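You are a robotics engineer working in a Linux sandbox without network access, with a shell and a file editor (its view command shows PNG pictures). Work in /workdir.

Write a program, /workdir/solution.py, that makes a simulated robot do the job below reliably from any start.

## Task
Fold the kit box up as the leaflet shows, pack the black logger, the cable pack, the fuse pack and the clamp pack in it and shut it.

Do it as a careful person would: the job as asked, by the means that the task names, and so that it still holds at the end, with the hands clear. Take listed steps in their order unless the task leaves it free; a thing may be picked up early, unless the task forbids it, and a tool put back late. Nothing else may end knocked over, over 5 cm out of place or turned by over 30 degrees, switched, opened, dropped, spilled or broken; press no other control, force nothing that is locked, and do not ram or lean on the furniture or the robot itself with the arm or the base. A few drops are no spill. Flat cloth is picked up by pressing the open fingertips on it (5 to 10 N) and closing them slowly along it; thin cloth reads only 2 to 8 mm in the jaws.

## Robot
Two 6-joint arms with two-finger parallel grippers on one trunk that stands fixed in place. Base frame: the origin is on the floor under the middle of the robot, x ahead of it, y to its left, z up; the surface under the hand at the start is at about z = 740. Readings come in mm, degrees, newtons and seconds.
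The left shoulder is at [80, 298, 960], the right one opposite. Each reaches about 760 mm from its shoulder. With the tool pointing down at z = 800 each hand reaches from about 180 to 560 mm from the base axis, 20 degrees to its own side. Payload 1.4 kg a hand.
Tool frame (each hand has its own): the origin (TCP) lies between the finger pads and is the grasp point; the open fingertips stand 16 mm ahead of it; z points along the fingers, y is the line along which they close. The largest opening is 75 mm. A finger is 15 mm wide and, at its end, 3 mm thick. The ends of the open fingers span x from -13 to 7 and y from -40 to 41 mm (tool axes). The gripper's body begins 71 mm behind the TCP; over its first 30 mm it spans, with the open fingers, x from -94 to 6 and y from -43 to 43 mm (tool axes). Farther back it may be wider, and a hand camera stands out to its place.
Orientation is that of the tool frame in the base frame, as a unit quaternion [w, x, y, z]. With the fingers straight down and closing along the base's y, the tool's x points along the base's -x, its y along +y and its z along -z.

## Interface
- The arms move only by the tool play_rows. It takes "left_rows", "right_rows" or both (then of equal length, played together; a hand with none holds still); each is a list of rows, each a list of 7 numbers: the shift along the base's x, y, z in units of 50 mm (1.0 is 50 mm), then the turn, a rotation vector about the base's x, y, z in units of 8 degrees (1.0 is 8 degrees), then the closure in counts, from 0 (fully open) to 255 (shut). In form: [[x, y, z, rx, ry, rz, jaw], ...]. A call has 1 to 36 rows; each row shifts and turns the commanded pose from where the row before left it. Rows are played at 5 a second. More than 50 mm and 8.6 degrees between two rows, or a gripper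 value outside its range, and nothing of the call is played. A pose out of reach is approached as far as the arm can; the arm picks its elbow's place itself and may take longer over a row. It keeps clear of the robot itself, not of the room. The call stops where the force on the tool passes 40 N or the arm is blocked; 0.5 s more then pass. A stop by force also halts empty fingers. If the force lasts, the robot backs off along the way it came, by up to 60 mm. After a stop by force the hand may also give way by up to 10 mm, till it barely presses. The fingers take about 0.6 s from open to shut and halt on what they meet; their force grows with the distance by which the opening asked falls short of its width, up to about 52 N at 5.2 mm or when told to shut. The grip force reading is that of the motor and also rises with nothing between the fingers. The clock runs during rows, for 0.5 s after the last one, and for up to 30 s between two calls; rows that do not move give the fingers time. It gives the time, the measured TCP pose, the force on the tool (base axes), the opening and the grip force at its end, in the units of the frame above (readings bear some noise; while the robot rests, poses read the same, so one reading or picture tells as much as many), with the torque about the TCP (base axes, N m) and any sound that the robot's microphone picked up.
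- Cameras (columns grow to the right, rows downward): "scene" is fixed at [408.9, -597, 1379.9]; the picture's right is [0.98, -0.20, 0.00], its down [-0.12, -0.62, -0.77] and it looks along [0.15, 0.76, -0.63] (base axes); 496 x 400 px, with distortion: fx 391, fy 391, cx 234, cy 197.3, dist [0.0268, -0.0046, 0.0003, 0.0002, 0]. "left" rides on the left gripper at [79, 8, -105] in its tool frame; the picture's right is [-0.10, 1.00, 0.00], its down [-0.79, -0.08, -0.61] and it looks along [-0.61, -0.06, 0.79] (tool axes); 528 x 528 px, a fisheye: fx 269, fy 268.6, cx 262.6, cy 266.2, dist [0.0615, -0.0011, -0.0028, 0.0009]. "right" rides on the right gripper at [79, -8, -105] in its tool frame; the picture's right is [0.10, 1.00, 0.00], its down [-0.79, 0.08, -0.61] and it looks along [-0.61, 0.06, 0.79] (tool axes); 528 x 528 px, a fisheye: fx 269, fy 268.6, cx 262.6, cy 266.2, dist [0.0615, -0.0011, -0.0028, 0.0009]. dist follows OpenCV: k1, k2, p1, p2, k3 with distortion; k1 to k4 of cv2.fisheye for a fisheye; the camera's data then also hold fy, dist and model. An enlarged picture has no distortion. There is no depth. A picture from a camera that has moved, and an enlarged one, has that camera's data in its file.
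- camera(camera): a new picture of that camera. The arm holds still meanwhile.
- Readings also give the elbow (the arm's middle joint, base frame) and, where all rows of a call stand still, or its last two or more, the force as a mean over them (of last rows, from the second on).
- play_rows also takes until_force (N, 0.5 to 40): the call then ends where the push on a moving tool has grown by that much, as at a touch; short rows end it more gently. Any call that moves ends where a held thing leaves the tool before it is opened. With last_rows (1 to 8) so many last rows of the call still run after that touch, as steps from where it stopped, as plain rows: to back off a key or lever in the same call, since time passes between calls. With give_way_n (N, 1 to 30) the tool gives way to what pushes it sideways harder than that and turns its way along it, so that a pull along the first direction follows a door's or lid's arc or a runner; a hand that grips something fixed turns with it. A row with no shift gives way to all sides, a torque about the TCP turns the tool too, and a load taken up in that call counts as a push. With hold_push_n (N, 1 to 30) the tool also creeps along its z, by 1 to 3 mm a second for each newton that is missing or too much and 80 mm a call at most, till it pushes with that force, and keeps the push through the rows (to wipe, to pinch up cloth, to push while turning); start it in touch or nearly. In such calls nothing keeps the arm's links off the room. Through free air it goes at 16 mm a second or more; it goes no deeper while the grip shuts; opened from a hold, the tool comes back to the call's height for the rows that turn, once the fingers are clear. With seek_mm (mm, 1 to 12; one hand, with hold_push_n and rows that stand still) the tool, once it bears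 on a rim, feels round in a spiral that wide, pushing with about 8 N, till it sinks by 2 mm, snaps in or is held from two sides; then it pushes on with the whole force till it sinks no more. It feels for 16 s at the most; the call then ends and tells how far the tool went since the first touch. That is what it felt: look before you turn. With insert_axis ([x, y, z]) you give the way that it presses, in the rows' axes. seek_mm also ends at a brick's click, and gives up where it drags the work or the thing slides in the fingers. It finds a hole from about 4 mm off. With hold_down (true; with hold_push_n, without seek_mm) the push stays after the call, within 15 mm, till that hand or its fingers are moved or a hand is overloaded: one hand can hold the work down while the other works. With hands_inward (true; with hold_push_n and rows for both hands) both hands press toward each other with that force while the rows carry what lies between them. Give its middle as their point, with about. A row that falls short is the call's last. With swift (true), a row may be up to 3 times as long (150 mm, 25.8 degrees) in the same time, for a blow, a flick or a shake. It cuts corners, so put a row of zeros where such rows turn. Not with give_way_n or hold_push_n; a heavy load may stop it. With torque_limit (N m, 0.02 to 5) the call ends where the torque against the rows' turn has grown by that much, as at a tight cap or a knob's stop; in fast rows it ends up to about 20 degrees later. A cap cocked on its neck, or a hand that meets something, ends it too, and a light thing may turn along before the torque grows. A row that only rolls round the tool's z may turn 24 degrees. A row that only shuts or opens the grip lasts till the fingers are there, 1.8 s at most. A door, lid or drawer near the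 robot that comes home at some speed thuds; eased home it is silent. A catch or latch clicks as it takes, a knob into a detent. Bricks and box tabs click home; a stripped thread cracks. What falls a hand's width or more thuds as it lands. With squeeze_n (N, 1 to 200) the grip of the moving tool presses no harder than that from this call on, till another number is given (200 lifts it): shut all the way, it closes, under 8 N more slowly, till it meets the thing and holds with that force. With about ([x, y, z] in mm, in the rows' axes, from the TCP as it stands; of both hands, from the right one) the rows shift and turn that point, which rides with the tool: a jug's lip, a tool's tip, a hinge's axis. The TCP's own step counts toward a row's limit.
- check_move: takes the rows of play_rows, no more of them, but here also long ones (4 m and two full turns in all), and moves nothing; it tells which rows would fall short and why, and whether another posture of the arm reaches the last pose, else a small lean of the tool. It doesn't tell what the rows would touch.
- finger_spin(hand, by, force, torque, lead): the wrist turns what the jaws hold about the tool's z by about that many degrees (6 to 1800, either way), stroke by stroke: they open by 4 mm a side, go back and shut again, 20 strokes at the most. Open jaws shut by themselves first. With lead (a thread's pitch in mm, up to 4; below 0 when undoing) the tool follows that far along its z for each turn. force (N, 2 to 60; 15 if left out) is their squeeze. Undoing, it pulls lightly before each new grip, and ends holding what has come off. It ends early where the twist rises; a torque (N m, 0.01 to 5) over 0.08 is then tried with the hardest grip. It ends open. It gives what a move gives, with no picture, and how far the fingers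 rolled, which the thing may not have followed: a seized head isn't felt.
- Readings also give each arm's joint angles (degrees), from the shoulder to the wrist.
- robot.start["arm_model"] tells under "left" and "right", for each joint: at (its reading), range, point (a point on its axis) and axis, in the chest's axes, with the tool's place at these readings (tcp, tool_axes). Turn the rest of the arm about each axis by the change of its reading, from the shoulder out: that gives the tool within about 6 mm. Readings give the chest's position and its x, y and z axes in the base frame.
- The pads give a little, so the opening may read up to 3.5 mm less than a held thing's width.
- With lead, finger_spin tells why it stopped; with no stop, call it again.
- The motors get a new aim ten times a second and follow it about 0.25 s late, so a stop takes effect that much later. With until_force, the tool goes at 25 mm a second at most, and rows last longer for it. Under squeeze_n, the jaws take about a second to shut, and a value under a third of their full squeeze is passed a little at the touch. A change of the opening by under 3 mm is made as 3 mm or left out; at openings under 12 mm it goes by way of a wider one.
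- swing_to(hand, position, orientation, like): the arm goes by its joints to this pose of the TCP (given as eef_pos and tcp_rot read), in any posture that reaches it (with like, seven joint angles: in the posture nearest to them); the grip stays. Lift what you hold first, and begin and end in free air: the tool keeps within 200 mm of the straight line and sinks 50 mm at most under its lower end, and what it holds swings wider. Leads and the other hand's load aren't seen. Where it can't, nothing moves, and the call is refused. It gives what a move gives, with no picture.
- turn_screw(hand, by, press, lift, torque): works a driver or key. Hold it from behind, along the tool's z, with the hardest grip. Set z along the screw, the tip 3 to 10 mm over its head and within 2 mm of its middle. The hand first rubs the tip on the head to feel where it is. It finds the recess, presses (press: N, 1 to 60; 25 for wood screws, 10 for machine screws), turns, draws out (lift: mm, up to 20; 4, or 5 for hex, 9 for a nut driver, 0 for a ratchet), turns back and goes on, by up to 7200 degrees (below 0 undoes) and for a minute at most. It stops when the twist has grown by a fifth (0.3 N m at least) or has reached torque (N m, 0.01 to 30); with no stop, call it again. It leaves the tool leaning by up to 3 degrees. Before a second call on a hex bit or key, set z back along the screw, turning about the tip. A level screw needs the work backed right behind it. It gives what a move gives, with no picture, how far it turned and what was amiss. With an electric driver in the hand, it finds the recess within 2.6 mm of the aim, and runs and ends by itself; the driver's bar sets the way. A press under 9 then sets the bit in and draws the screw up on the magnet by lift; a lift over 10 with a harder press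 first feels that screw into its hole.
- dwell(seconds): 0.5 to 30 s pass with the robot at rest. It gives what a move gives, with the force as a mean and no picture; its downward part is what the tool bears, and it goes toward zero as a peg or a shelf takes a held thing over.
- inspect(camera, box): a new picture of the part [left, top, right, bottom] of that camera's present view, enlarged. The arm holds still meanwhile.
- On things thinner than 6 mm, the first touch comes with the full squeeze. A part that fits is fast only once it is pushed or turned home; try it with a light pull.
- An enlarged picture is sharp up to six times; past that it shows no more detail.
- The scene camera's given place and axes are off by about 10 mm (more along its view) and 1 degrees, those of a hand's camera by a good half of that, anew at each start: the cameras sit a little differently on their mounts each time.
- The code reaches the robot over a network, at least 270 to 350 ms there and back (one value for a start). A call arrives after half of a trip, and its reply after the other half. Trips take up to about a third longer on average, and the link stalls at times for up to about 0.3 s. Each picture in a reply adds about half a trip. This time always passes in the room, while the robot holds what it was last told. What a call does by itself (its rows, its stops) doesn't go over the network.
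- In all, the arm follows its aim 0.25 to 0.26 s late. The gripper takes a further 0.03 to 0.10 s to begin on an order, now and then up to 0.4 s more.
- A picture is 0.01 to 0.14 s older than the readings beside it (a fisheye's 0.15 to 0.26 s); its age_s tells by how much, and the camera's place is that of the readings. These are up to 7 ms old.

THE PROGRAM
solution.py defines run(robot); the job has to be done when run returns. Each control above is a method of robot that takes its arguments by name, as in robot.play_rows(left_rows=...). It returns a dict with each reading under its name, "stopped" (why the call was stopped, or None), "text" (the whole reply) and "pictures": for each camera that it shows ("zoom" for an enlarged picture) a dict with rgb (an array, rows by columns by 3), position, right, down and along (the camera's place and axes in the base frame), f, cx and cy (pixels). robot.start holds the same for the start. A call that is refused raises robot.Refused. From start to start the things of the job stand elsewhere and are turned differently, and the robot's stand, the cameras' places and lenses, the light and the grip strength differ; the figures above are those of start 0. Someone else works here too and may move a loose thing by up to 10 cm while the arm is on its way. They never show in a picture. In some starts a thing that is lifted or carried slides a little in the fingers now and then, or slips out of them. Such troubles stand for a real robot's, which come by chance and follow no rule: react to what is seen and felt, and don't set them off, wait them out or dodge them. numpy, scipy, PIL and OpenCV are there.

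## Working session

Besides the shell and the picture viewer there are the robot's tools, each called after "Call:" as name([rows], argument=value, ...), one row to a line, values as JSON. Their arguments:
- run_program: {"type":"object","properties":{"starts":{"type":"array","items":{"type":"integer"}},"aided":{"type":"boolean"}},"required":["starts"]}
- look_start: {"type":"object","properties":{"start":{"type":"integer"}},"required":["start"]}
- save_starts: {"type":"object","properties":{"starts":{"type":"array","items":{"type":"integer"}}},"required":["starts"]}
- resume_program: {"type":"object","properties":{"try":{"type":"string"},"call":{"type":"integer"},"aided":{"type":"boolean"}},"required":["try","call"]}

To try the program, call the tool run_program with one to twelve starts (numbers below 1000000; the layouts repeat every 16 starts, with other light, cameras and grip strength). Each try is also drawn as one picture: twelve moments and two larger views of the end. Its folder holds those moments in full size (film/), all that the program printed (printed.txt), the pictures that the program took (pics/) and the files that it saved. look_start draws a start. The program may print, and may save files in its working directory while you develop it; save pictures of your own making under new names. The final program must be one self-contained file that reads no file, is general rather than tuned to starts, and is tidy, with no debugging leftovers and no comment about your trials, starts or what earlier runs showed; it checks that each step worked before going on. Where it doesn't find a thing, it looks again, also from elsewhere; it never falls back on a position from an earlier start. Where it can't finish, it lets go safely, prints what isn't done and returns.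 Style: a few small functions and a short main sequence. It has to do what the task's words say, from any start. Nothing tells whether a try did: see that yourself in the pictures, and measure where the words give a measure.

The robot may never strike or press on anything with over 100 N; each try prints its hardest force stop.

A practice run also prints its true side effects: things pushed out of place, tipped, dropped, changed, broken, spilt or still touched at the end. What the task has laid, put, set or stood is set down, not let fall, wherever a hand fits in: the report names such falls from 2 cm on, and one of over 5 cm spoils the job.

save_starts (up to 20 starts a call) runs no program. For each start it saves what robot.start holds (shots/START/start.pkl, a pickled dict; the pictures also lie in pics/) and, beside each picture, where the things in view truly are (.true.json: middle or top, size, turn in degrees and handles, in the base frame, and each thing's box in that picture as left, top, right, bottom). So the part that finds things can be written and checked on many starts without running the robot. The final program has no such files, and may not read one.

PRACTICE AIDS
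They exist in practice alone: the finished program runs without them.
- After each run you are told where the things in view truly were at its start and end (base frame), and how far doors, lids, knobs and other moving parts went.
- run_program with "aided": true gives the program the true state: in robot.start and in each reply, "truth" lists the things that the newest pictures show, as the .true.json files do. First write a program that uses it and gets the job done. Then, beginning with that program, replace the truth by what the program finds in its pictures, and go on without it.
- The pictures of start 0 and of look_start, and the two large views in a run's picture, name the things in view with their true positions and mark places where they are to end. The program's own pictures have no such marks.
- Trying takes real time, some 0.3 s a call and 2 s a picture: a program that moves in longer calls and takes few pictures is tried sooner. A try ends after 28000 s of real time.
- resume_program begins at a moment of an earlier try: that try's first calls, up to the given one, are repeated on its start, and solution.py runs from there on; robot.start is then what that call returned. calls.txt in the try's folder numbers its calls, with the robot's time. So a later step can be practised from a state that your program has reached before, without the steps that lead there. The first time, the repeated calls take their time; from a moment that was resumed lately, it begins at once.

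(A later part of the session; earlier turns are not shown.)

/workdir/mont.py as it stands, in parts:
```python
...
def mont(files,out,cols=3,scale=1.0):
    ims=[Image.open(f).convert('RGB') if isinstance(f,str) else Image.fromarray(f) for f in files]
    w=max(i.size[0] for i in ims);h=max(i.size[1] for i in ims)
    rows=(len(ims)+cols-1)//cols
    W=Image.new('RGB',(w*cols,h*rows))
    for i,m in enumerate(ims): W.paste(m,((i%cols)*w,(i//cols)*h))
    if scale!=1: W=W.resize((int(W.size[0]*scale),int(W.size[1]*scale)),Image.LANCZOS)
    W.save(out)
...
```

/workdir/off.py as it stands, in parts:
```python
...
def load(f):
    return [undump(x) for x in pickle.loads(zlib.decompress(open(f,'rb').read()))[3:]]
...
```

```bash
cd /workdir && cat core.py off.py mont.py dbg.py; tail -75 runs/111_start1016/calls.txt | cut -c1-150
```

```text
"""Fold the kit box, pack the logger and the three packs in it, and shut it.

The hand cameras first calibrate both arms on the flat blank. A hinged model of the box is then
fitted to new pictures after each step, which shows whether the step worked and guides the next.
Lengths are in mm, angles in degrees and forces in newtons."""

from contextlib import contextmanager, suppress
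from itertools import product

import cv2
import numpy as np
from scipy.ndimage import map_coordinates
from scipy.spatial.transform import Rotation

TABLE = 740.0
HANDS = ("left", "right")
X, Y, Z = np.eye(3)
DOWN = np.diag([-1.0, 1.0, -1.0])
TIP = 16.0
OPEN = 75.0
HULL = ((100, 0, -133), (0, 62, -130), (0, -62, -130), (-94, 0, -90))
ROW = np.repeat([50, 8], 3)


class Trouble(Exception):
    """A step could not be done."""


# ---------------------------------------------------------------- geometry

def vec(*v):
    return np.array(v, float)


def unit(v):
    return np.asarray(v, float) / np.linalg.norm(v)


def sin(a):
    return np.sin(np.radians(a))


def cos(a):
    return np.cos(np.radians(a))


def rot(v):
    """Rotation matrix of a rotation vector in degrees."""
    return cv2.Rodrigues(np.radians(np.asarray(v, float)))[0]


def rotvec(R):
    return np.degrees(cv2.Rodrigues(np.ascontiguousarray(R))[0].ravel())


def frame(p=(0, 0, 0), R=np.eye(3)):
    T = np.eye(4)
    T[:3, :3], T[:3, 3] = R, p
    return T


def inverse(T):
    return frame(-T[:3, :3].T @ T[:3, 3], T[:3, :3].T)


def apply(T, P):
    return np.asarray(P, float) @ T[:3, :3].T + T[:3, 3]


def turn_about(point, v):
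    R = rot(v)
    return frame(point - R @ point, R)


def nudge(x):
    return frame(x[:3], rot(x[3:6]))


def gap(A, B):
    """Shift and turn that take frame A to frame B."""
    return np.r_[B[:3, 3] - A[:3, 3], rotvec(B[:3, :3] @ A[:3, :3].T)]


def blend(A, B, t):
    d = gap(A, B) * t
    return frame(A[:3, 3] + d[:3], rot(d[3:]) @ A[:3, :3])


def tool(point, along, camera_side, at=(0, 0, 0)):
    """Fingertip frame that points `along` and has its own point `at` on `point`."""
    z = unit(along)
    x = unit(camera_side - z * (z @ camera_side))
    R = np.c_[x, np.cross(z, x), z]
    return frame(point - R @ np.asarray(at, float), R)


def steps(start, end, size=5):
    return np.linspace(start, end, int(abs(end - start) / size) + 2)


def yaw_of(T):
    return np.degrees(np.arctan2(T[1, 0], T[0, 0]))


def on_table(x, y, yaw=0):
    return frame((x, y, TABLE), rot(Z * yaw))


def levelled(T):
    return on_table(T[0, 3], T[1, 3], yaw_of(T))


def raised(T, height):
    return frame(Z * height) @ T


def at_height(T, height):
    return raised(T, max(0, TABLE + height - T[2, 3]))


def backed(T, distance):
    return T @ frame(-Z * distance)


def minimise(misses, x):
    """Least squares that gives little weight to misses of more than a few units."""
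    for scale in (100, 10, 3):
        r = misses(x)
        J = np.stack([misses(x + 0.02 * e) - r for e in np.eye(len(x))], 1) / 0.02
        step = np.zeros(len(x))
        for _ in range(5):
            w = 1 / (1 + ((r + J @ step) / scale) ** 2)
            step = -np.linalg.solve(J.T @ (J * w[:, None]), J.T @ (w * r))
        x = x + step
    return x


# ---------------------------------------------------------------- arms

class Arm:
    """Kinematics of one arm. All its frames have their origin between the fingertips."""

    SLIP = vec(0.47, 0.6, 1.0, 1.2, 1.05, 0.8)
    SAG = vec(0, 0.3, 0, 0.1, 0, 0)
    STIFF = np.radians(vec(88, 88, 88, 16, 16, 16))
    PLAY = 0.11

    def __init__(self, name, start):
        model, chest = start["arm_model"][name], vec(*start["chest position"])
        used = [0, 1, 3, 4, 5, 6]
        self.name = name
        self.home = np.array(model["at"])[used]
        self.limits = np.array(model["range"])[used] + [2.5, -2.5]
        self.points = np.array(model["point"])[used] + chest
        self.axes = np.array([unit(model["axis"][j]) for j in used])
        axes = np.array(model["tool_axes"])
        self.rest = tool(chest + model["tcp"], axes[2], axes[0], (0, 0, -TIP))
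        self.offsets = np.zeros(6)
        self.push, self.way = np.zeros(3), np.zeros(6)
        self.blind = np.zeros(start["pictures"][name]["rgb"].shape[:2], "u1")
        self.read(start)
        self.aim = self.plan = self.q
        self.jaw = self.width
        self.mount = inverse(self.forward(self.q)) @ camera_frame(start["pictures"][name])

    def read(self, reply):
        self.q = np.array(reply[self.name + "_joint angles"])[[0, 1, 3, 4, 5, 6]]
        self.width = reply[self.name + "_gripper_width"]

    def chain(self, q):
        T, points, axes = np.eye(4), [], []
        for point, axis, angle in zip(self.points, self.axes, q - self.home):
            points.append(apply(T, point))
            axes.append(T[:3, :3] @ axis)
            T = T @ turn_about(point, axis * angle)
        return T @ self.rest, np.array(points), np.array(axes)

    def forward(self, q):
        return self.chain(q)[0]

    def jacobian(self, q):
        T, points, axes = self.chain(q)
        return T, np.vstack([np.radians(np.cross(axes, T[:3, 3] - points)).T, axes.T])

    def lead(self):
        """How much of each joint's friction its command takes up, and which way."""
        return np.clip((self.aim + self.SAG - self.q) / self.friction(self.q), -1, 1)

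    def link_angles(self):
        """Joint angles of the links: the readings less the play in the gears."""
        return self.q - self.PLAY * self.lead()

    def pose(self):
        return self.forward(self.link_angles() + self.offsets)

    def place(self):
        """Where the hand is, or where it was sent if it is pressing and so bent."""
        return self.forward(self.plan + self.offsets) if self.push.any() else self.pose()

    def solve(self, T, q):
        """Joint readings near q that put the fingertips at T, and the miss in mm."""
        weight = vec(1, 1, 1, 2, 2, 2)
        for _ in range(40):
            now, J = self.jacobian(q + self.offsets)
            miss, J = gap(now, T) * weight, J * weight[:, None]
            stuck = np.zeros(6, bool)
            for _ in range(2):
                K = J * ~stuck
                step = np.linalg.solve(K.T @ K + 0.02 * np.eye(6), K.T @ miss)
                stuck = ((q <= self.limits[:, 0]) & (step < 0)) | ((q >= self.limits[:, 1]) & (step > 0))
                if not stuck.any():
                    break
            q = np.clip(q + step * min(1, 15 / max(abs(step).max(), 1e-9)), *self.limits.T)
            if abs(step).max() < 0.02:
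                break
        return q, np.linalg.norm(gap(self.forward(q + self.offsets), T) * weight)

    def posture(self, T):
        """Joint readings for T, found from the usual elbow-up posture."""
        d = T[:3, 3] - self.points[0]
        swing = np.degrees(np.arctan2(d[1], d[0])) * self.axes[0, 2]
        return self.solve(T, vec(swing, 35, 85, 55, 90, 0))

    def path(self, stops, step, turn):
        """Joint readings, jaw opening and push for each row along the stops.

        A hand that is pressing goes on from where it was sent, since its links are bent."""
        if not self.push.any():
            self.plan = self.q
            self.way = self.lead()
        q, T, jaw, push = self.plan, self.forward(self.plan + self.offsets), self.jaw, self.push
        rows = []
        for stop in stops:
            d = gap(T, stop.pose)
            n = max(1, int(np.ceil(max(np.linalg.norm(d[:3]) / step, np.linalg.norm(d[3:]) / turn))))
            q0, q1 = q, self.posture(stop.pose)[0] if stop.free else None
            jaw0, jaw = jaw, jaw if stop.jaw is None else stop.jaw
            if stop.free:
                n = max(n, int(abs(q1 - q0).max() / 7) + 1)
            for t in np.arange(1, n + 1) / n:
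                q = q0 + t * (q1 - q0) if stop.free else self.solve(blend(T, stop.pose, t), q)[0]
                rows.append((q, jaw0 + t * (jaw - jaw0), push + t * (stop.push - push)))
            T, push = stop.pose, stop.push
        self.push = push
        return rows

    def friction(self, q):
        """How far each joint's command has to lead it. The shoulder's friction grows with the reach."""
        points = self.chain(q)[1]
        return self.SLIP + vec(0, np.linalg.norm((points[4] - points[1])[:2]) / 330, 0, 0, 0, 0)

    def aims(self, path):
        """Joint commands that lead the wanted angles by the joints' friction and load."""
        out = []
        for q, jaw, push in path:
            moving = abs(q - self.plan) > 0.1
            self.way = np.where(moving, np.sign(q - self.plan), self.way * 0.7)
            self.plan = np.where(moving, q, self.plan)
            torque = np.degrees(self.jacobian(q)[1][:3].T @ push) / 1000
            lead = np.where(moving | (abs(torque) < 0.02), self.way, np.tanh(torque / self.STIFF))
            out.append((q - self.SAG + lead * self.friction(q) + torque / self.STIFF, jaw))
        return out

    def rows(self, aims):
        """Rows for play_rows, split where one would be too long."""
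        tcp, out = frame((0, 0, -TIP)), []
        for q, jaw in aims:
            d = gap(self.forward(self.aim) @ tcp, self.forward(q) @ tcp)
            n = int(max(np.linalg.norm(d[:3]) / 49, np.linalg.norm(d[3:]) / 8.4)) + 1
            counts = float(np.clip(255 * (1 - jaw / OPEN), 0, 255))
            out.append([[*map(float, d / n / ROW), counts]] * n)
            self.aim, self.jaw = q, jaw
        return out


class Stop:
    """A place on a hand's way: its frame, jaw opening and the force that it exerts there."""

    def __init__(self, pose, jaw=None, push=(0, 0, 0), free=False):
        self.pose, self.jaw, self.push, self.free = pose, jaw, np.asarray(push, float), free


class Body:
    """Both arms and the calls that move them."""

    def __init__(self, robot):
        self.robot = robot
        self.arms = {h: Arm(h, robot.start) for h in HANDS}
        self.reply = robot.start
        self.clicks, self.adrift = 0, set()

    def play(self, aims, **options):
        count = max(len(a) for a in aims.values())
        groups = {h: self.arms[h].rows(a + a[-1:] * (count - len(a))) for h, a in aims.items()}
        rows = {h: [] for h in aims}
        for i in range(count):
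            n = max(len(g[i]) for g in groups.values())
            for h, g in groups.items():
                rows[h] += [[v * len(g[i]) / n for v in g[i][0][:6]] + g[i][0][6:]] * n
        total = len(next(iter(rows.values())))
        for i in range(0, total, 36):
            self.reply = self.robot.play_rows(**{h + "_rows": r[i:i + 36] for h, r in rows.items()}, **options)
            self.clicks += "".join(line for line in self.reply["text"].splitlines() if "heard" in line).count("click")
            for arm in self.arms.values():
                arm.read(self.reply)
            if self.reply["stopped"] or "out of reach" in self.reply["text"]:
                why = self.reply["stopped"] or "a pose was out of reach"
                for hand in HANDS:
                    self.resync(hand)
                raise Trouble(why)

    def move(self, ways, step=30, turn=6, rest=1, **options):
        """Take each named hand along its stops."""
        for hand in self.adrift & set(ways):
            self.resync(hand)
        aims = {h: self.arms[h].aims(self.arms[h].path(stops, step, turn)) for h, stops in ways.items()}
        self.play({h: a + a[-1:] * rest for h, a in aims.items()}, **options)

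    def allows(self, hand, poses):
        """Whether the robot finds these poses in reach and clear of itself."""
        arm = self.arms[hand]
        postures = [arm.aim] + [arm.posture(T)[0] for T in poses]
        way = [backed(arm.forward(q), TIP) for a, b in zip(postures, postures[1:]) for q in np.linspace(a, b, 4)]
        rows = [[*map(float, gap(A, B) / ROW), 0] for A, B in zip(way, way[1:])]
        with suppress(self.robot.Refused):
            return "short by" not in self.robot.check_move(**{hand + "_rows": rows})["text"]
        return False

    def grip(self, hand, *jaws, squeeze=200):
        """Work the jaws with the arm at rest."""
        self.play({hand: [(self.arms[hand].aim, jaw) for jaw in jaws + jaws[-1:] * 2]}, squeeze_n=squeeze)

    def wait(self, seconds):
        self.reply = self.robot.dwell(seconds=seconds)

    def resync(self, hand):
        """Command the pose that the hand has, so that its command is known exactly. Till then it is adrift."""
        arm = self.arms[hand]
        arm.aim, arm.push, tcp = arm.q, np.zeros(3), arm.forward(arm.q) @ frame(-Z * TIP)
        quaternion = np.roll(Rotation.from_matrix(tcp[:3, :3]).as_quat(), 1)
        self.adrift.add(hand)
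        with suppress(self.robot.Refused):
            self.reply = self.robot.swing_to(hand=hand, position=tcp[:3, 3].tolist(), orientation=quaternion.tolist(),
                                             like=self.reply[hand + "_joint angles"])
            self.adrift.remove(hand)
        arm.read(self.reply)

    def picture(self, hand):
        return dict(self.robot.camera(camera=hand)["pictures"][hand], hand=hand, q=self.arms[hand].link_angles())

    def eye(self, shot):
        """Where the hand camera stood for this picture."""
        arm = self.arms[shot["hand"]]
        return arm.forward(shot["q"] + arm.offsets) @ arm.mount


# ---------------------------------------------------------------- pictures

def camera_frame(shot):
    return tool(vec(*shot["position"]), vec(*shot["along"]), vec(*shot["right"]))


def project(shot, P):
    """Pixels of points that are given in the camera's own frame."""
    r = np.hypot(P[..., 0], P[..., 1]) + 1e-9
    t = np.arctan2(r, P[..., 2])
    s = t * np.polyval(np.r_[np.array(shot["dist"])[::-1], 1], t * t) / r
    return np.stack([shot["cx"] + shot["f"] * P[..., 0] * s, shot["cy"] + shot["fy"] * P[..., 1] * s], -1)


def sample(image, xy):
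    return map_coordinates(image, [xy[..., 1], xy[..., 0]], order=1)


def balanced(shot):
    """The picture scaled so that the table reads white."""
    rgb = shot["rgb"].astype("f4")
    level = rgb.sum(2)
    bright = rgb[level >= np.percentile(level, 80)]
    tint = (bright[:, 0] - bright[:, 2]) / bright.sum(1)
    return rgb / np.median(bright[tint <= np.percentile(tint, 30)], 0)


def in_lens(shot, xy):
    return (np.hypot(xy[..., 0] - shot["cx"], xy[..., 1] - shot["cy"]) < 288) & (xy.min(-1) > 1) & (xy.max(-1) < 526)


def top_view(body, shot, xs, ys, height=0):
    """The picture laid out on a level plane (rows along x, columns along y), and where it shows that plane."""
    P = np.stack([*np.meshgrid(xs, ys, indexing="ij"), np.full((len(xs), len(ys)), TABLE + height)], -1)
    xy = project(shot, apply(inverse(body.eye(shot)), P)).astype("f4")
    hidden = cv2.remap(body.arms[shot["hand"]].blind, xy, None, cv2.INTER_NEAREST)
    return cv2.remap(balanced(shot), xy, None, cv2.INTER_LINEAR), in_lens(shot, xy) & (hidden == 0)


import pickle,sys,zlib,base64,os
src=''.join(open(p).read() for p in 'core.py box.py cal.py table.py act.py fold.py pack.py main.py dbg.py'.split() if os.path.exists(p))
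exec(src)
def load0(f):
    n,b,s=pickle.load(open(f,'rb')); return undump(b),undump(s)
def load(f):
    return [undump(x) for x in pickle.loads(zlib.decompress(open(f,'rb').read()))[3:]]
def big(s): return dict(s,rgb=cv2.imdecode(s['png'],1))
def qs(arm,poses):
    q=arm.posture(poses[0])[0]; out=[]
    for T in poses:
        q,m=arm.solve(T,q); out.append(np.r_[q,m])
    return np.round(out).astype(int)
def truth0(st):
    import json,glob
    tr={}
    for f in glob.glob(f'shots/{st}/**/*.true.json',recursive=True):
        d=json.load(open(f)); d=d if isinstance(d,list) else d.get('things',d)
        for t in d: tr[t['name']]=t
    return tr
import sys
from PIL import Image
def mont(files,out,cols=3,scale=1.0):
    ims=[Image.open(f).convert('RGB') if isinstance(f,str) else Image.fromarray(f) for f in files]
    w=max(i.size[0] for i in ims);h=max(i.size[1] for i in ims)
    rows=(len(ims)+cols-1)//cols
    W=Image.new('RGB',(w*cols,h*rows))
    for i,m in enumerate(ims): W.paste(m,((i%cols)*w,(i//cols)*h))
    if scale!=1: W=W.resize((int(W.size[0]*scale),int(W.size[1]*scale)),Image.LANCZOS)
    W.save(out)
if __name__=='__main__':
    mont(sys.argv[3:],'/workdir/v/a.png',int(sys.argv[1]),float(sys.argv[2]))


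import sys, pickle, base64, zlib, traceback, functools, time
np.set_printoptions(precision=1, suppress=True, linewidth=220)
class G: watch=('lower_lid',); was={}; stage=''; depth=0; body=None; box=None; table=None; log=None; fits=[]; stop=None
def log(*a):
    if G.log is None: G.log=open('log.txt','a',buffering=1)
    print(*a,file=G.log)
class Spy:
    def __init__(s, robot, n=0):
        s.told=set(); s.robot=robot; s.start=robot.start; s.Refused=robot.Refused; s.n=n; s.truth={}; s.note(robot.start); s.aided='truth' in robot.start
    def note(s,r):
        for t in r.get('truth',[]) or []: s.truth[t['name'].replace('kit box ','')]=dict(t,n=s.n)
    def __getattr__(s,k):
        f=getattr(s.robot,k)
        def g(**kw):
            try: r=f(**kw)
            except s.Refused as e:
                log(s.n,'REFUSED',k,kw.get('hand',''),str(e)[:110]); raise
            if k=='check_move':
                if 'short' in r['text'] and 'CM' not in s.told or 'short by' in r['text']: s.told.add('CM'); G.log.write('CM:'+r['text'][20:90].replace('\n',' ')+' ')
                s.n+=1; return r
            s.n+=1; s.note(r)
            odd=[l[:150] for l in r['text'].split('\n') if l.strip() and not l.startswith(('left_','right_','clock','chest','taken','stops so far','left joints allow','right joints allow')) and l[:22] not in s.told and 'times; it has' not in l]
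            s.told|={l[:22] for l in odd if not any(w in l for w in ('short','click','sound','stop','hear','lean','reach'))}
            if odd: log('   TEXT',s.n,odd)
            return r
        return g
def dump(o):
    if isinstance(o,dict): return {k:dump(v) for k,v in o.items() if k not in ('robot','reply')}
    if type(o).__name__ in ('Body','Arm','Box','Table'): return ('OBJ',type(o).__name__,dump(o.__dict__))
    return o
def undump(o):
    if isinstance(o,dict): return {k:undump(v) for k,v in o.items()}
    if isinstance(o,tuple) and len(o)==3 and isinstance(o[0],str) and o[0]=='OBJ':
        c=globals()[o[1]]; x=c.__new__(c); x.__dict__.update(undump(o[2])); return x
    return o
def checkpoint():
    b=G.body
    open('ck_%04d.pkz'%b.robot.n,'wb').write(zlib.compress(pickle.dumps((b.robot.n,b.reply['clock'],G.stage,dump(b),dump(G.box),dump(G.table)))))
TRUE={'front':'front wall','top':'wall top','inner':'inner wall','back':'back wall','lid':'lid','flap':'lid flap'}
for _s,_n in ((-1,'right'),(1,'left')):
    for _a,_b in (('side','side'),('front ear','front ear'),('back ear','back ear'),('wing','lid wing')): TRUE[_a,_s]=_n+' '+_b
def short(c): return c if isinstance(c,str) else ''.join(w[0] for w in c[0].split())+'-+'[c[1]>0]
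SHOWN={'lay':[],'sides':['side','front ear'],'ears':['side','front ear','back ear'],'front':['front','top','inner','side','front ear'],'lid':['back','lid','flap','wing','back ear','top'],'pack':['back','lid'],'shut':['back','lid','flap','wing','top']}
def state(model=True):
    box=G.box; T=G.body.robot.truth; k=T.get('kit box'); n=G.body.robot.n
    t=lambda c:(lambda e:'?' if e is None else '%.0f%s'%(e['now'],'' if e['n']>=n-1 else '~'))(T.get(TRUE[c]))
    s='(%.0f %.0f %.0f)'%(*box.pose[:2,3],yaw_of(box.pose)) if model else ''
    if k: s+='/(%.0f %.0f %.0f%s)'%(*k['centre'][:2],(k['yaw']+360)%360-180,' t%d'%k['tilt'] if k['tilt'] else '')
    now={c:(box.angles[c],T.get(TRUE[c],{'now':0})['now']) for c in TRUE}
    cs=[c for c in TRUE if (c if isinstance(c,str) else c[0]) in SHOWN.get(G.stage,[]) and abs(np.subtract(now[c],G.was.get(c,(0,0)))).max()>2.5]
    G.was.update({c:now[c] for c in cs})
    return s+' '+' '.join('%s=%s%s'%(short(c),'%.0f'%box.angles[c] if model else '','/'+t(c) if k else '') for c in cs)
def packs_true(name):
    t=G.body.robot.truth.get(name)
    return t and '/(%.0f %.0f %.0f y%.0f t%.0f)%s'%(*t['centre'],t['yaw'],t['tilt'],'' if t['n']>=G.body.robot.n-1 else '~')
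def wrap(name,after=None):
    f=globals()[name]
    @functools.wraps(f)
    def g(*a,**k):
        if G.body is None: return f(*a,**k)
        n=G.body.robot.n; args=' '.join(short(x) if isinstance(x,tuple) and isinstance(x[0],str) else str(x) for x in a if isinstance(x,(str,int)) or isinstance(x,tuple) and isinstance(x[0],str))
        try: r=f(*a,**k)
        except Trouble as e:
            log(n,name,args,'TROUBLE','w%.0f/%.0f'%tuple(G.body.arms[h].width for h in HANDS)); raise
        log(n,name,args,after(r,*a,**k) if after else '')
        return r
    globals()[name]=g
def peek(*a,**k):
    if not G.body.robot.aided: return ''
    G.body.robot.camera(camera='scene'); return state(False)
def after_look(r,*a,**k):
    s=state()+' a'+','.join('%.0f'%(100*f) for f in G.fits); G.fits=[]; checkpoint(); return s
_agr=agreement
def agreement(views,box):
    r=_agr(views,box); G.fits.append(r); return r
_track=track
def small(shot): return {**{k:v for k,v in shot.items() if k not in ('rgb','votes','seen','spread')},'png':cv2.imencode('.png',shot['rgb'])[1]}
def track(body,box,shots,ranges=None,*a):
    if G.body is not None: pickle.dump(([(small(s),body.eye(s)) for s in shots],dump(box),ranges,dict(body.robot.truth),body.robot.n),open('tr_%04d.pkl'%body.robot.n,'wb'))
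    return _track(body,box,shots,ranges,*a)
_fitp=fit_pack
def fit_pack(body,name,shot,near,*a):
    p,q=_fitp(body,name,shot,near,*a)
    if G.body is not None:
        pickle.dump((small(shot),name,near,dump(body),body.robot.truth.get(name)),open('fp_%04d.pkl'%body.robot.n,'wb'))
        log(body.robot.n,'  see',name[:5],shot['hand'][0],'(%.0f %.0f y%.0f) q%.2f'%(*p[:2,3],yaw_of(p),q),packs_true(name) or '')
    return p,q
_grip=check_grip
def check_grip(body,hand,least,what):
    if G.body is not None: G.log.write('w%.1f '%body.arms[hand].width)
    _grip(body,hand,least,what)
for _n in 'drag lift_ear twist_side lever_side overbend_side turn_ear hold_side raise_front press_front raise_lid raise_back turn_wing turn_flap roll_lid_home set_aside'.split():
    if _n in globals(): wrap(_n)
for _n in 'roll_front squeeze_front lower_lid tuck_flap'.split():
    if _n in globals(): wrap(_n,peek)
wrap('look',after_look)
def _cb(r,*a):
    s='a'+','.join('%.0f'%(100*f) for f in G.fits); G.fits=[]; return s
wrap('check_box',_cb)
wrap('best_grasp',lambda r,*a:'c%s'%r[0])
_mv=Body.move
def _move(self,ways,*a,**k):
    _mv(self,ways,*a,**k)
    if sys._getframe(1).f_code.co_name in G.watch:
        for h,s in ways.items(): G.log.write('%s%s '%(h[0],str(np.round(gap(s[-1].pose,self.arms[h].pose())[:3]).astype(int)).replace(' ',',').replace(',,',',').replace('[,','[')))
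Body.move=_move
_wd=withdraw
def withdraw(body):
    log(body.robot.n,'WITHDRAW',str(sys.exc_info()[1])[:70]); _wd(body)
wrap('pick_up',lambda r,body,box,hand,g,pose:'%s w%.1f jaw%d tilt%.0f'%(g.name[:5],body.arms[hand].width,g.jaw,np.degrees(np.arccos(-g.grip[2,2]))))
NAMES=dict(zip(('lay','sides','ears','front','lid','pack','shut'),STAGES.values()))
def restore(robot):
    n,_,G.stage,b,x,t=min((pickle.loads(zlib.decompress(base64.b64decode(s))) for s in STATES),key=lambda s:abs(s[1]-robot.start['clock'])+abs(undump(s[3]).arms['left'].q-np.array(robot.start['left_joint angles'])[[0,1,3,4,5,6]]).sum())
    G.body,G.box,G.table=undump(b),undump(x),undump(t); n=globals().get('CALL',n); G.body.robot=Spy(robot,n); G.body.reply=robot.start; G.body.__dict__.setdefault('adrift',set())
    log('resumed',n,G.stage); return G.body,G.box,G.table
def stages(first,last='shut'):
    names=list(NAMES)
    for G.stage in names[names.index(first):names.index(last)+1]:
        log('==',G.stage,'call',G.body.robot.n,'t%.0f'%G.body.reply['clock']); checkpoint()
        NAMES[G.stage](G.body,G.box,G.table)
def run(robot):
    try:
        if STATES: restore(robot)
        else:
            body=Body(Spy(robot)); G.box,G.table=survey(body); G.body=body; G.stage='lay'
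            log('edge',G.table.edge,state(),'off',*[a.offsets for a in body.arms.values()],*['%s(%.0f %.0f)'%(n[:3],*p[:2,3]) for n,p in G.table.packs.items()])
        if 'experiment' in globals(): experiment(G.body,G.box,G.table)
        else: stages(G.stage,LAST)
        print('DONE',G.stage,G.body.robot.n)
    except (Trouble,robot.Refused) as why:
        log('STOPPED',why); print('STOPPED',G.stage,why)
        if G.body: withdraw(G.body)
    except Exception:
        log(traceback.format_exc()); print('CRASH',traceback.format_exc()[-400:])
def tell(h,tag=''):
    b=G.body; a=b.arms[h]; T=inverse(G.box.pose)@a.pose()
    return '%s %s(%.0f %.0f %.0f) w%.1f F(%.0f %.0f %.0f)'%(tag,h[0],*T[:3,3],a.width,*(vec(*b.reply[h+'_contact_force'])@G.box.pose[:3,:3]))
def both(cam='right'):
    G.body.robot.camera(camera=cam); return peek()
390 1127.9 s camera
391 1129.7 s play_rows
392 1132.1 s play_rows
393 1134.3 s play_rows
394 1136.8 s play_rows
395 1137.2 s camera
396 1141.0 s play_rows
397 1143.4 s play_rows
398 1146.5 s play_rows
399 1146.8 s camera
400 1147.5 s check_move
401 1150.6 s play_rows
402 1151.0 s camera
403 1152.7 s play_rows
404 1155.4 s play_rows
405 1157.8 s play_rows
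406 1160.0 s play_rows
407 1162.1 s play_rows
408 1162.4 s camera
409 1167.9 s play_rows
410 1170.4 s play_rows
411 1173.4 s play_rows
412 1173.7 s camera
413 1174.4 s check_move
414 1177.4 s play_rows
415 1177.8 s camera
416 1179.8 s play_rows
417 1182.2 s play_rows
418 1184.7 s play_rows
419 1186.9 s play_rows
420 1188.9 s play_rows
421 1189.2 s camera
422 1194.2 s play_rows
423 1196.7 s play_rows
424 1199.7 s play_rows
425 1200.0 s camera
426 1200.8 s check_move
427 1203.6 s play_rows
428 1203.9 s camera
429 1205.7 s play_rows
430 1208.2 s play_rows
431 1210.7 s play_rows
432 1212.9 s play_rows
433 1215.2 s play_rows
434 1215.5 s camera
435 1220.2 s play_rows
436 1222.7 s play_rows
437 1225.7 s play_rows
438 1226.0 s camera
439 1226.8 s check_move
440 1229.8 s play_rows
441 1230.2 s camera
442 1232.2 s play_rows
443 1234.6 s play_rows
444 1236.8 s play_rows
445 1239.1 s play_rows
446 1239.4 s camera
447 1244.2 s play_rows
448 1246.6 s play_rows
449 1249.7 s play_rows
450 1250.0 s camera
451 1250.7 s check_move
452 1253.7 s play_rows
453 1254.0 s camera
454 1255.8 s play_rows
455 1258.2 s play_rows
456 1260.6 s play_rows
457 1262.9 s play_rows
458 1265.0 s play_rows
459 1265.3 s camera
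460 1270.2 s play_rows
461 1272.6 s play_rows
462 1275.3 s play_rows
463 1276.6 s play_rows
464 1281.0 s play_rows
```

```bash
cd /workdir && python3 -c "
from mont import *
d='runs/111_start1016/pics/'
mont([d+f'{n}_right.png' for n in (481,484,490,494,503,507,510,516)],'v/a.png',4,0.8)
"; ls runs/111_start1013/pics | grep png | tail -30 | tr '\n' ' '; tail -50 runs/111_start1013/calls.txt | tr '\n' ';'
```

```text
440_right.png 445_right.png 449_right.png 452_left.png 454_left.png 457_right.png 461_right.png 466_right.png 470_right.png 473_left.png 475_left.png 482_left.png 484_left.png 488_left.png 491_left.png 497_left.png 501_left.png 504_left.png 506_left.png 509_left.png 512_left.png 519_left.png 523_left.png 526_left.png 528_left.png 545_left.png 547_left.png 549_left.png 551_left.png 553_left.png 451 1279.0 s play_rows;452 1281.6 s play_rows;453 1282.1 s camera;454 1283.0 s check_move;455 1287.7 s play_rows;456 1288.0 s camera;457 1289.7 s play_rows;458 1292.2 s play_rows;459 1294.5 s play_rows;460 1296.7 s play_rows;461 1302.9 s play_rows;462 1303.2 s camera;463 1308.2 s play_rows;464 1310.5 s play_rows;465 1313.8 s play_rows;466 1314.2 s camera;467 1317.8 s play_rows;468 1320.8 s play_rows;469 1321.2 s camera;470 1323.5 s play_rows;471 1323.9 s camera;472 1327.7 s play_rows;473 1332.2 s play_rows;474 1334.5 s play_rows;475 1339.2 s play_rows;476 1343.5 s play_rows;477 1347.6 s play_rows;478 1351.1 s play_rows;479 1354.8 s play_rows;480 1357.5 s play_rows;481 1361.8 s play_rows;482 1362.7 s dwell;483 1365.4 s play_rows;484 1367.7 s play_rows;485 1370.7 s play_rows;486 1372.8 s play_rows;487 1373.2 s camera;488 1375.8 s play_rows;489 1376.2 s camera;490 1384.8 s play_rows;491 1385.2 s camera;492 1396.7 s play_rows;493 1397.1 s camera;494 1414.5 s play_rows;495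 1414.8 s camera;496 1432.5 s play_rows;497 1433.6 s swing_to;498 1434.7 s swing_to;499 1435.9 s play_rows;500 1439.6 s play_rows;
```

View /workdir/v/a.png

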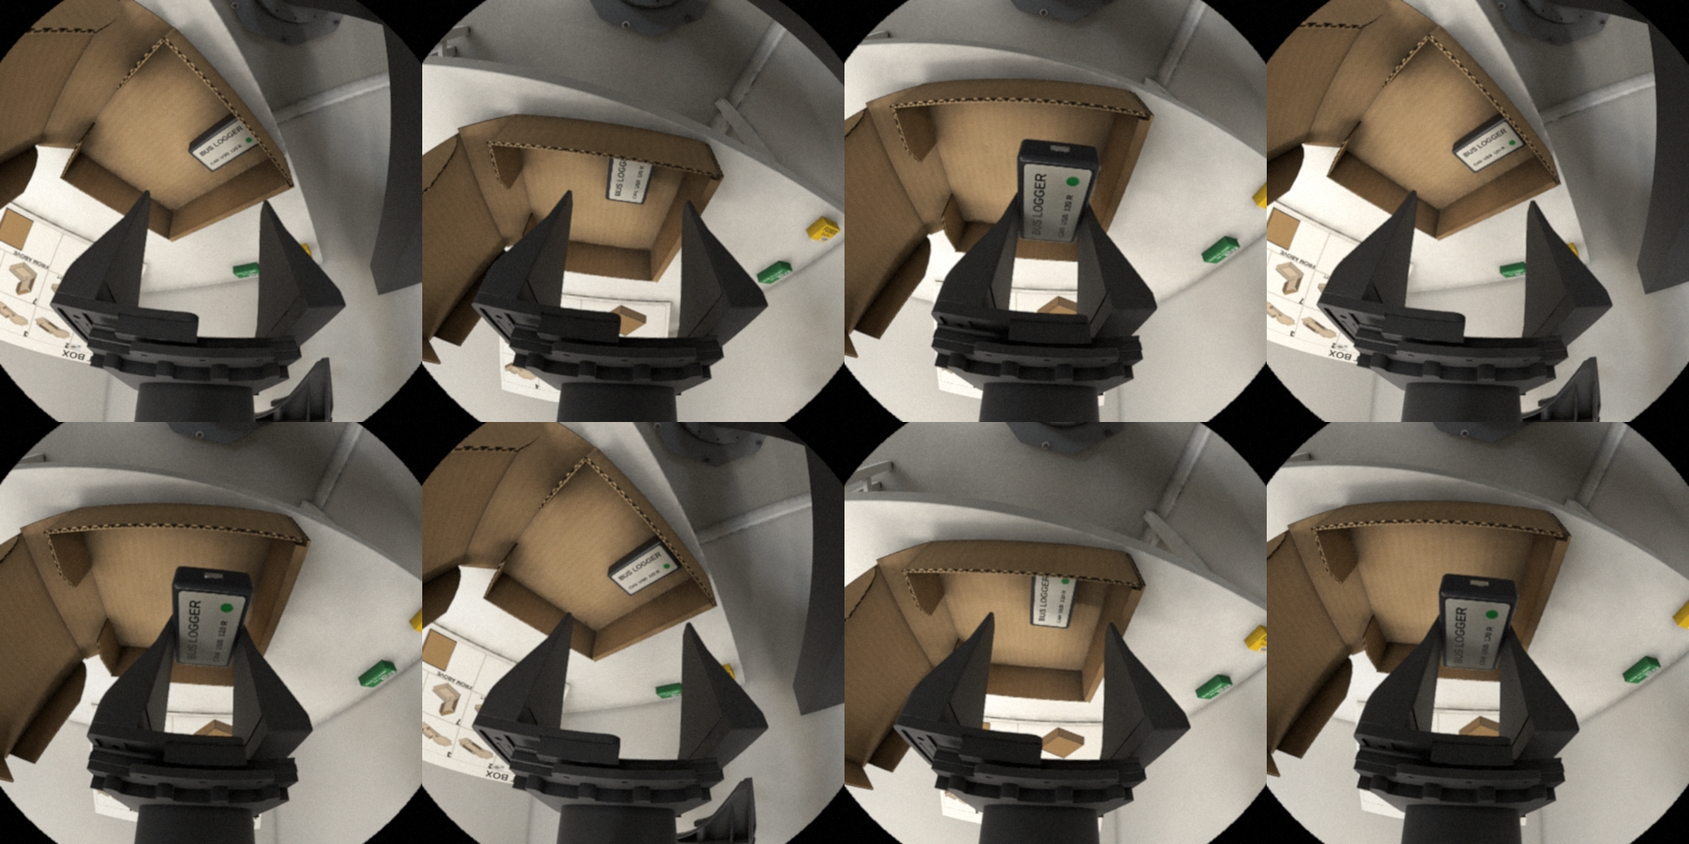

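```bash
cd /workdir && python3 -c "
from mont import *
d='runs/111_start1013/pics/'
mont([d+f'{n}_left.png' for n in (526,528,545,547,549,551)],'v/a.png',3,0.9)
"; ls runs/111_start1013/film runs/111_start1013/; grep -h -i stop runs/111_start1013/*.txt | head
```

```text
runs/111_start1013/:
calls.txt
film
film.png
pics
printed.txt
solution.py

runs/111_start1013/film:
00_0s.png
01_41s.png
02_91s.png
03_150s.png
04_232s.png
05_329s.png
06_470s.png
07_652s.png
08_855s.png
09_1056s.png
10_1235s.png
11_1440s.png
Stopped: the box could not be made out. Not done: shutting the box.
```

View /workdir/v/a.png

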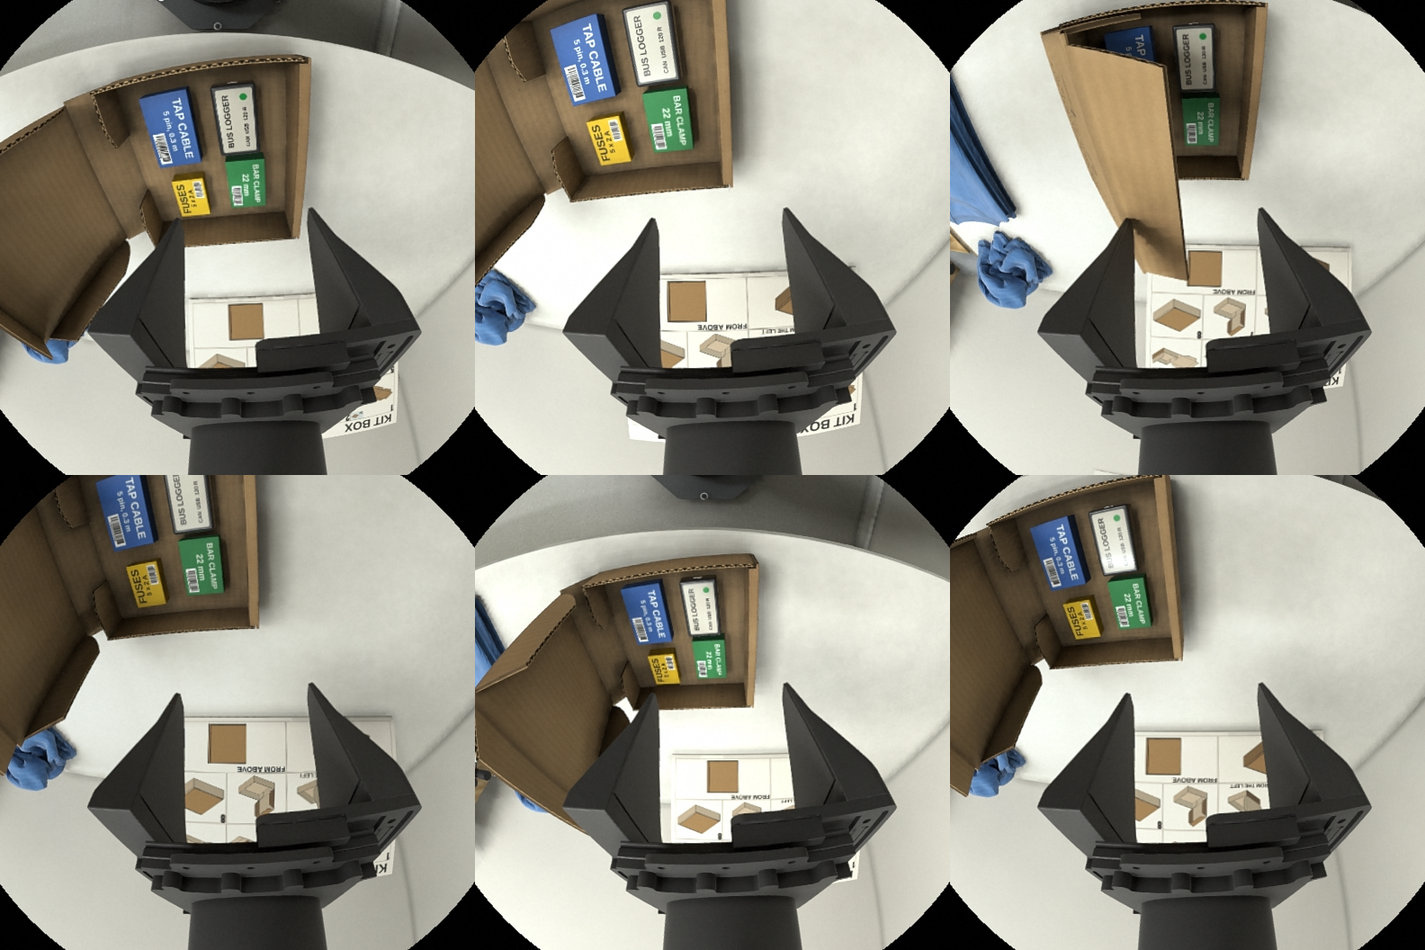

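```bash
cd /workdir && cat runs/111_start1013/pics/526_left.json; echo; for n in 452 454 473 475 482 484 488 491 497 501 504 506 509 512 519 523 526 528 545 547 549; do python3 -c "
import json;d=json.load(open('runs/111_start1013/pics/${n}_left.json'));print($n,[round(x) for x in d['position']],[round(x,2) for x in d['right']])"; done; cat cal.py; python3 -c "
from mont import *
d='runs/111_start1013/pics/'
mont([d+f'{n}_left.png' for n in (473,475,504,506,509,512,519,523)],'v/a.png',4,0.75)
"
```

```text
{"position": [261.3, 46.7, 983.7], "right": [-0.0639, 0.9979, -0.0107], "down": [0.6844, 0.0516, 0.7273], "along": [0.7264, 0.0392, -0.6862], "f": 269.0, "cx": 262.6, "cy": 266.2, "fy": 268.6, "dist": [0.0615, -0.0011, -0.0028, 0.0009], "model": "fisheye", "age_s": 0.18}
452 [262, 139, 982] [-0.06, 1.0, -0.0]
454 [326, 188, 980] [-0.08, 1.0, 0.0]
473 [261, 138, 983] [-0.06, 1.0, -0.0]
475 [327, 187, 980] [-0.08, 1.0, 0.0]
482 [260, 37, 985] [-0.08, 1.0, -0.02]
484 [324, 89, 982] [-0.1, 0.99, -0.01]
488 [348, 404, 949] [-0.27, 0.96, 0.02]
491 [351, 416, 907] [-0.16, 0.99, 0.02]
497 [316, -11, 917] [-0.07, 1.0, -0.0]
501 [314, 93, 943] [0.67, 0.74, 0.02]
504 [261, 45, 982] [-0.06, 1.0, -0.01]
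506 [327, 96, 981] [-0.09, 1.0, -0.0]
509 [253, 421, 974] [-0.45, 0.89, 0.01]
512 [364, 351, 882] [-0.94, -0.33, 0.01]
519 [288, 48, 894] [-0.08, 1.0, 0.01]
523 [312, 132, 955] [0.6, 0.8, 0.02]
526 [261, 47, 984] [-0.06, 1.0, -0.01]
528 [326, 97, 982] [-0.09, 1.0, -0.01]
545 [283, 39, 1018] [-0.07, 0.99, -0.09]
547 [338, 88, 1013] [-0.07, 1.0, -0.05]
549 [222, 54, 1016] [-0.05, 1.0, -0.06]
# ---------------------------------------------------------------- calibration

FINGERTIPS = np.array([[6.5, -39.6, 0], [6.5, 39.6, 0]])


def brightest(shots):
    """Each pixel at its brightest. Only the gripper stays dark."""
    return np.max([balanced(s).mean(2) for s in shots], 0)


def fingertips(shots, mount):
    """Pixels of the two open fingertips."""
    gray, found = brightest(shots), []
    for x0, y0 in project(shots[0], apply(inverse(mount), FINGERTIPS)).astype(int) - 35:
        part = gray[y0:y0 + 85, x0:x0 + 70]
        level = (np.percentile(part[-12:], 10) + np.median(part[:30])) / 2
        dark = cv2.resize(part, None, fx=4, fy=4, interpolation=cv2.INTER_CUBIC) < level
        labels = cv2.connectedComponents(dark.astype("u1"))[1]
        rows, columns = np.nonzero(labels == np.bincount(labels[-1][labels[-1] > 0]).argmax())
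        found.append([x0 + (columns[rows < rows.min() + 8].mean() + 0.5) / 4 - 0.5, y0 + rows.min() / 4 - 0.5])
    return np.array(found)


def whitening(seen, spread):
    """Weights for the miss of a camera's frame, from the spread of the blank's fit and the arm's own scatter."""
    J = np.stack([gap(np.eye(4), inverse(seen) @ nudge(0.01 * e) @ seen) for e in np.eye(6)], 1) / 0.01
    return np.linalg.cholesky(np.linalg.inv(J @ spread @ J.T + np.diag([1.0] * 3 + [0.2 ** 2] * 3))).T


def calibrate(body, shots, blank):
    """Fit joint offsets, camera mounts and the blank's place to pictures of the blank."""
    arms = [body.arms[h] for h in HANDS]
    tips = [fingertips([s for s in shots if s["hand"] == a.name], a.mount) for a in arms]
    lens = [next(s for s in shots if s["hand"] == a.name) for a in arms]
    views = [s for s in shots if s["count"] > 60]
    whiten = [whitening(s["seen"], s["spread"]) for s in views]
    prior = np.r_[np.tile([1, 2, 2, 3, 3, 3, 6, 6, 6, 0.6, 0.6, 0.6], 2), 1e3, 1e3, 1, 1e3]

    def place(x):
        return blank @ nudge(np.r_[x[24:27], 0, 0, x[27]])

    def misses(x):
        mounts = [a.mount @ nudge(x[12 * i + 6:]) for i, a in enumerate(arms)]
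        out = [x / prior]
        for i in (0, 1):
            out.append((project(lens[i], apply(inverse(mounts[i]), FINGERTIPS)) - tips[i]).ravel() / 0.4)
        for shot, W in zip(views, whiten):
            i = HANDS.index(shot["hand"])
            eye = arms[i].forward(shot["q"] + x[12 * i:12 * i + 6]) @ mounts[i]
            out.append(W @ gap(np.eye(4), inverse(place(x) @ shot["seen"]) @ eye))
        return np.concatenate(out)

    x = minimise(misses, np.zeros(28))
    for i, arm in enumerate(arms):
        arm.offsets, arm.mount = x[12 * i:12 * i + 6], arm.mount @ nudge(x[12 * i + 6:])
    return place(x)


def side_of(hand):
    return 1 if hand == "left" else -1


def parked(hand):
    return tool(vec(290, 315 * side_of(hand), 950), -Z, -X)


def tour(body, hand):
    """Pictures from postures that turn each of the arm's joints both ways."""
    s, shots = side_of(hand), []
    for x, y, height, forward, sideways, roll in (
            (330, 130, 130, 0, 0, 75), (400, 20, 110, 25, 15, 20), (480, 100, 130, 30, -20, -50),
            (460, 200, 100, 5, 20, 40), (330, 210, 150, -10, -20, -70), (360, 60, 90, 15, -25, -20),
            (380, 280, 170, 15, 10, 0)):
        place = vec(x, y * s, TABLE + height)
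        d = place - body.arms[hand].points[0]
        R = rot(Z * np.degrees(np.arctan2(d[1], d[0]))) @ rot((sideways * s, -forward, 0)) @ rot(Z * roll * s) @ DOWN
        body.move({hand: [Stop(frame(place, R), free=True)]}, step=45, turn=8, rest=2)
        shots.append(body.picture(hand))
    body.move({hand: [Stop(parked(hand), free=True)]}, step=45, turn=8, rest=2)
    return shots + [body.picture(hand)]


def survey(body):
    """Look at the table from many sides, find the blank and the packs, and calibrate both arms on the blank."""
    shots = [dict(body.robot.start["pictures"][h], hand=h, q=body.arms[h].q) for h in HANDS]
    for hand in HANDS:
        body.resync(hand)
    body.move({h: [Stop(parked(h), OPEN)] for h in HANDS})
    for hand in HANDS:
        shots += tour(body, hand)
        gripper = brightest([s for s in shots if s["hand"] == hand]) < 0.42
        body.arms[hand].blind = cv2.dilate(gripper.astype("u1"), np.ones((9, 9), "u1"))
    box = find_blank(body, shots)
    for shot in shots:
        eye = body.eye(shot)
        found, shot["count"], _, shot["spread"] = fit_edges([(shot, eye)], box, (), [30] * 3 + [6] * 3, (30, 18, 10, 5, 3))
        shot["seen"] = inverse(found.pose) @ eye
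    if sum(shot["count"] > 60 for shot in shots) < 8:
        raise Trouble("the flat box was not found")
    box.pose = calibrate(body, shots, box.pose)
    return box, Table(body, shots)
```

View /workdir/v/a.png

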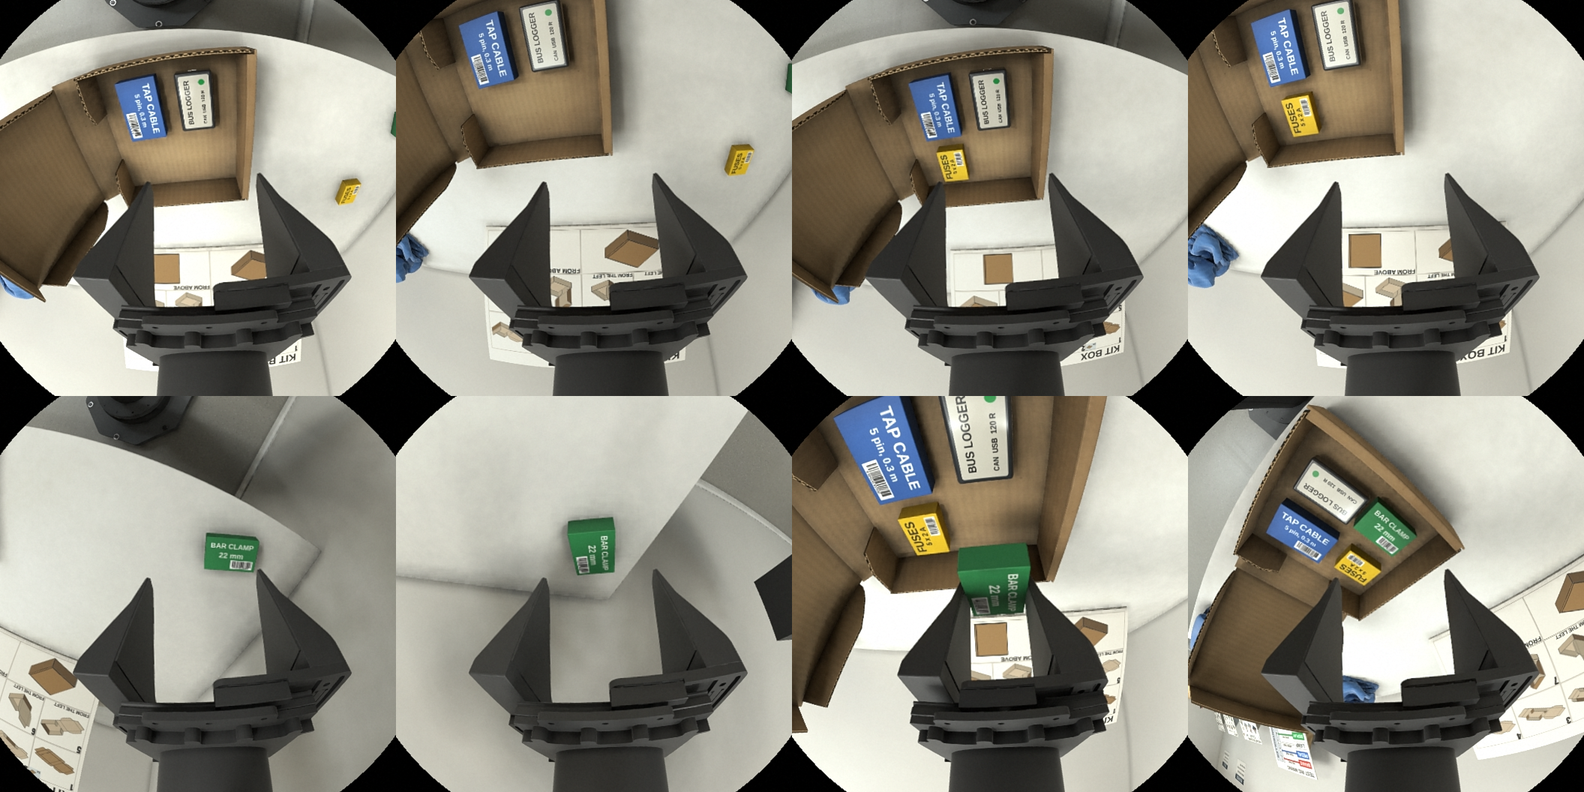

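Call:
save_starts(starts=[1013,1016])

```text
shots/1013: start.pkl, pics/000_scene.true.json, pics/000_right.true.json, pics/000_left.true.json
shots/1016: start.pkl, pics/000_scene.true.json, pics/000_right.true.json, pics/000_left.true.json
```

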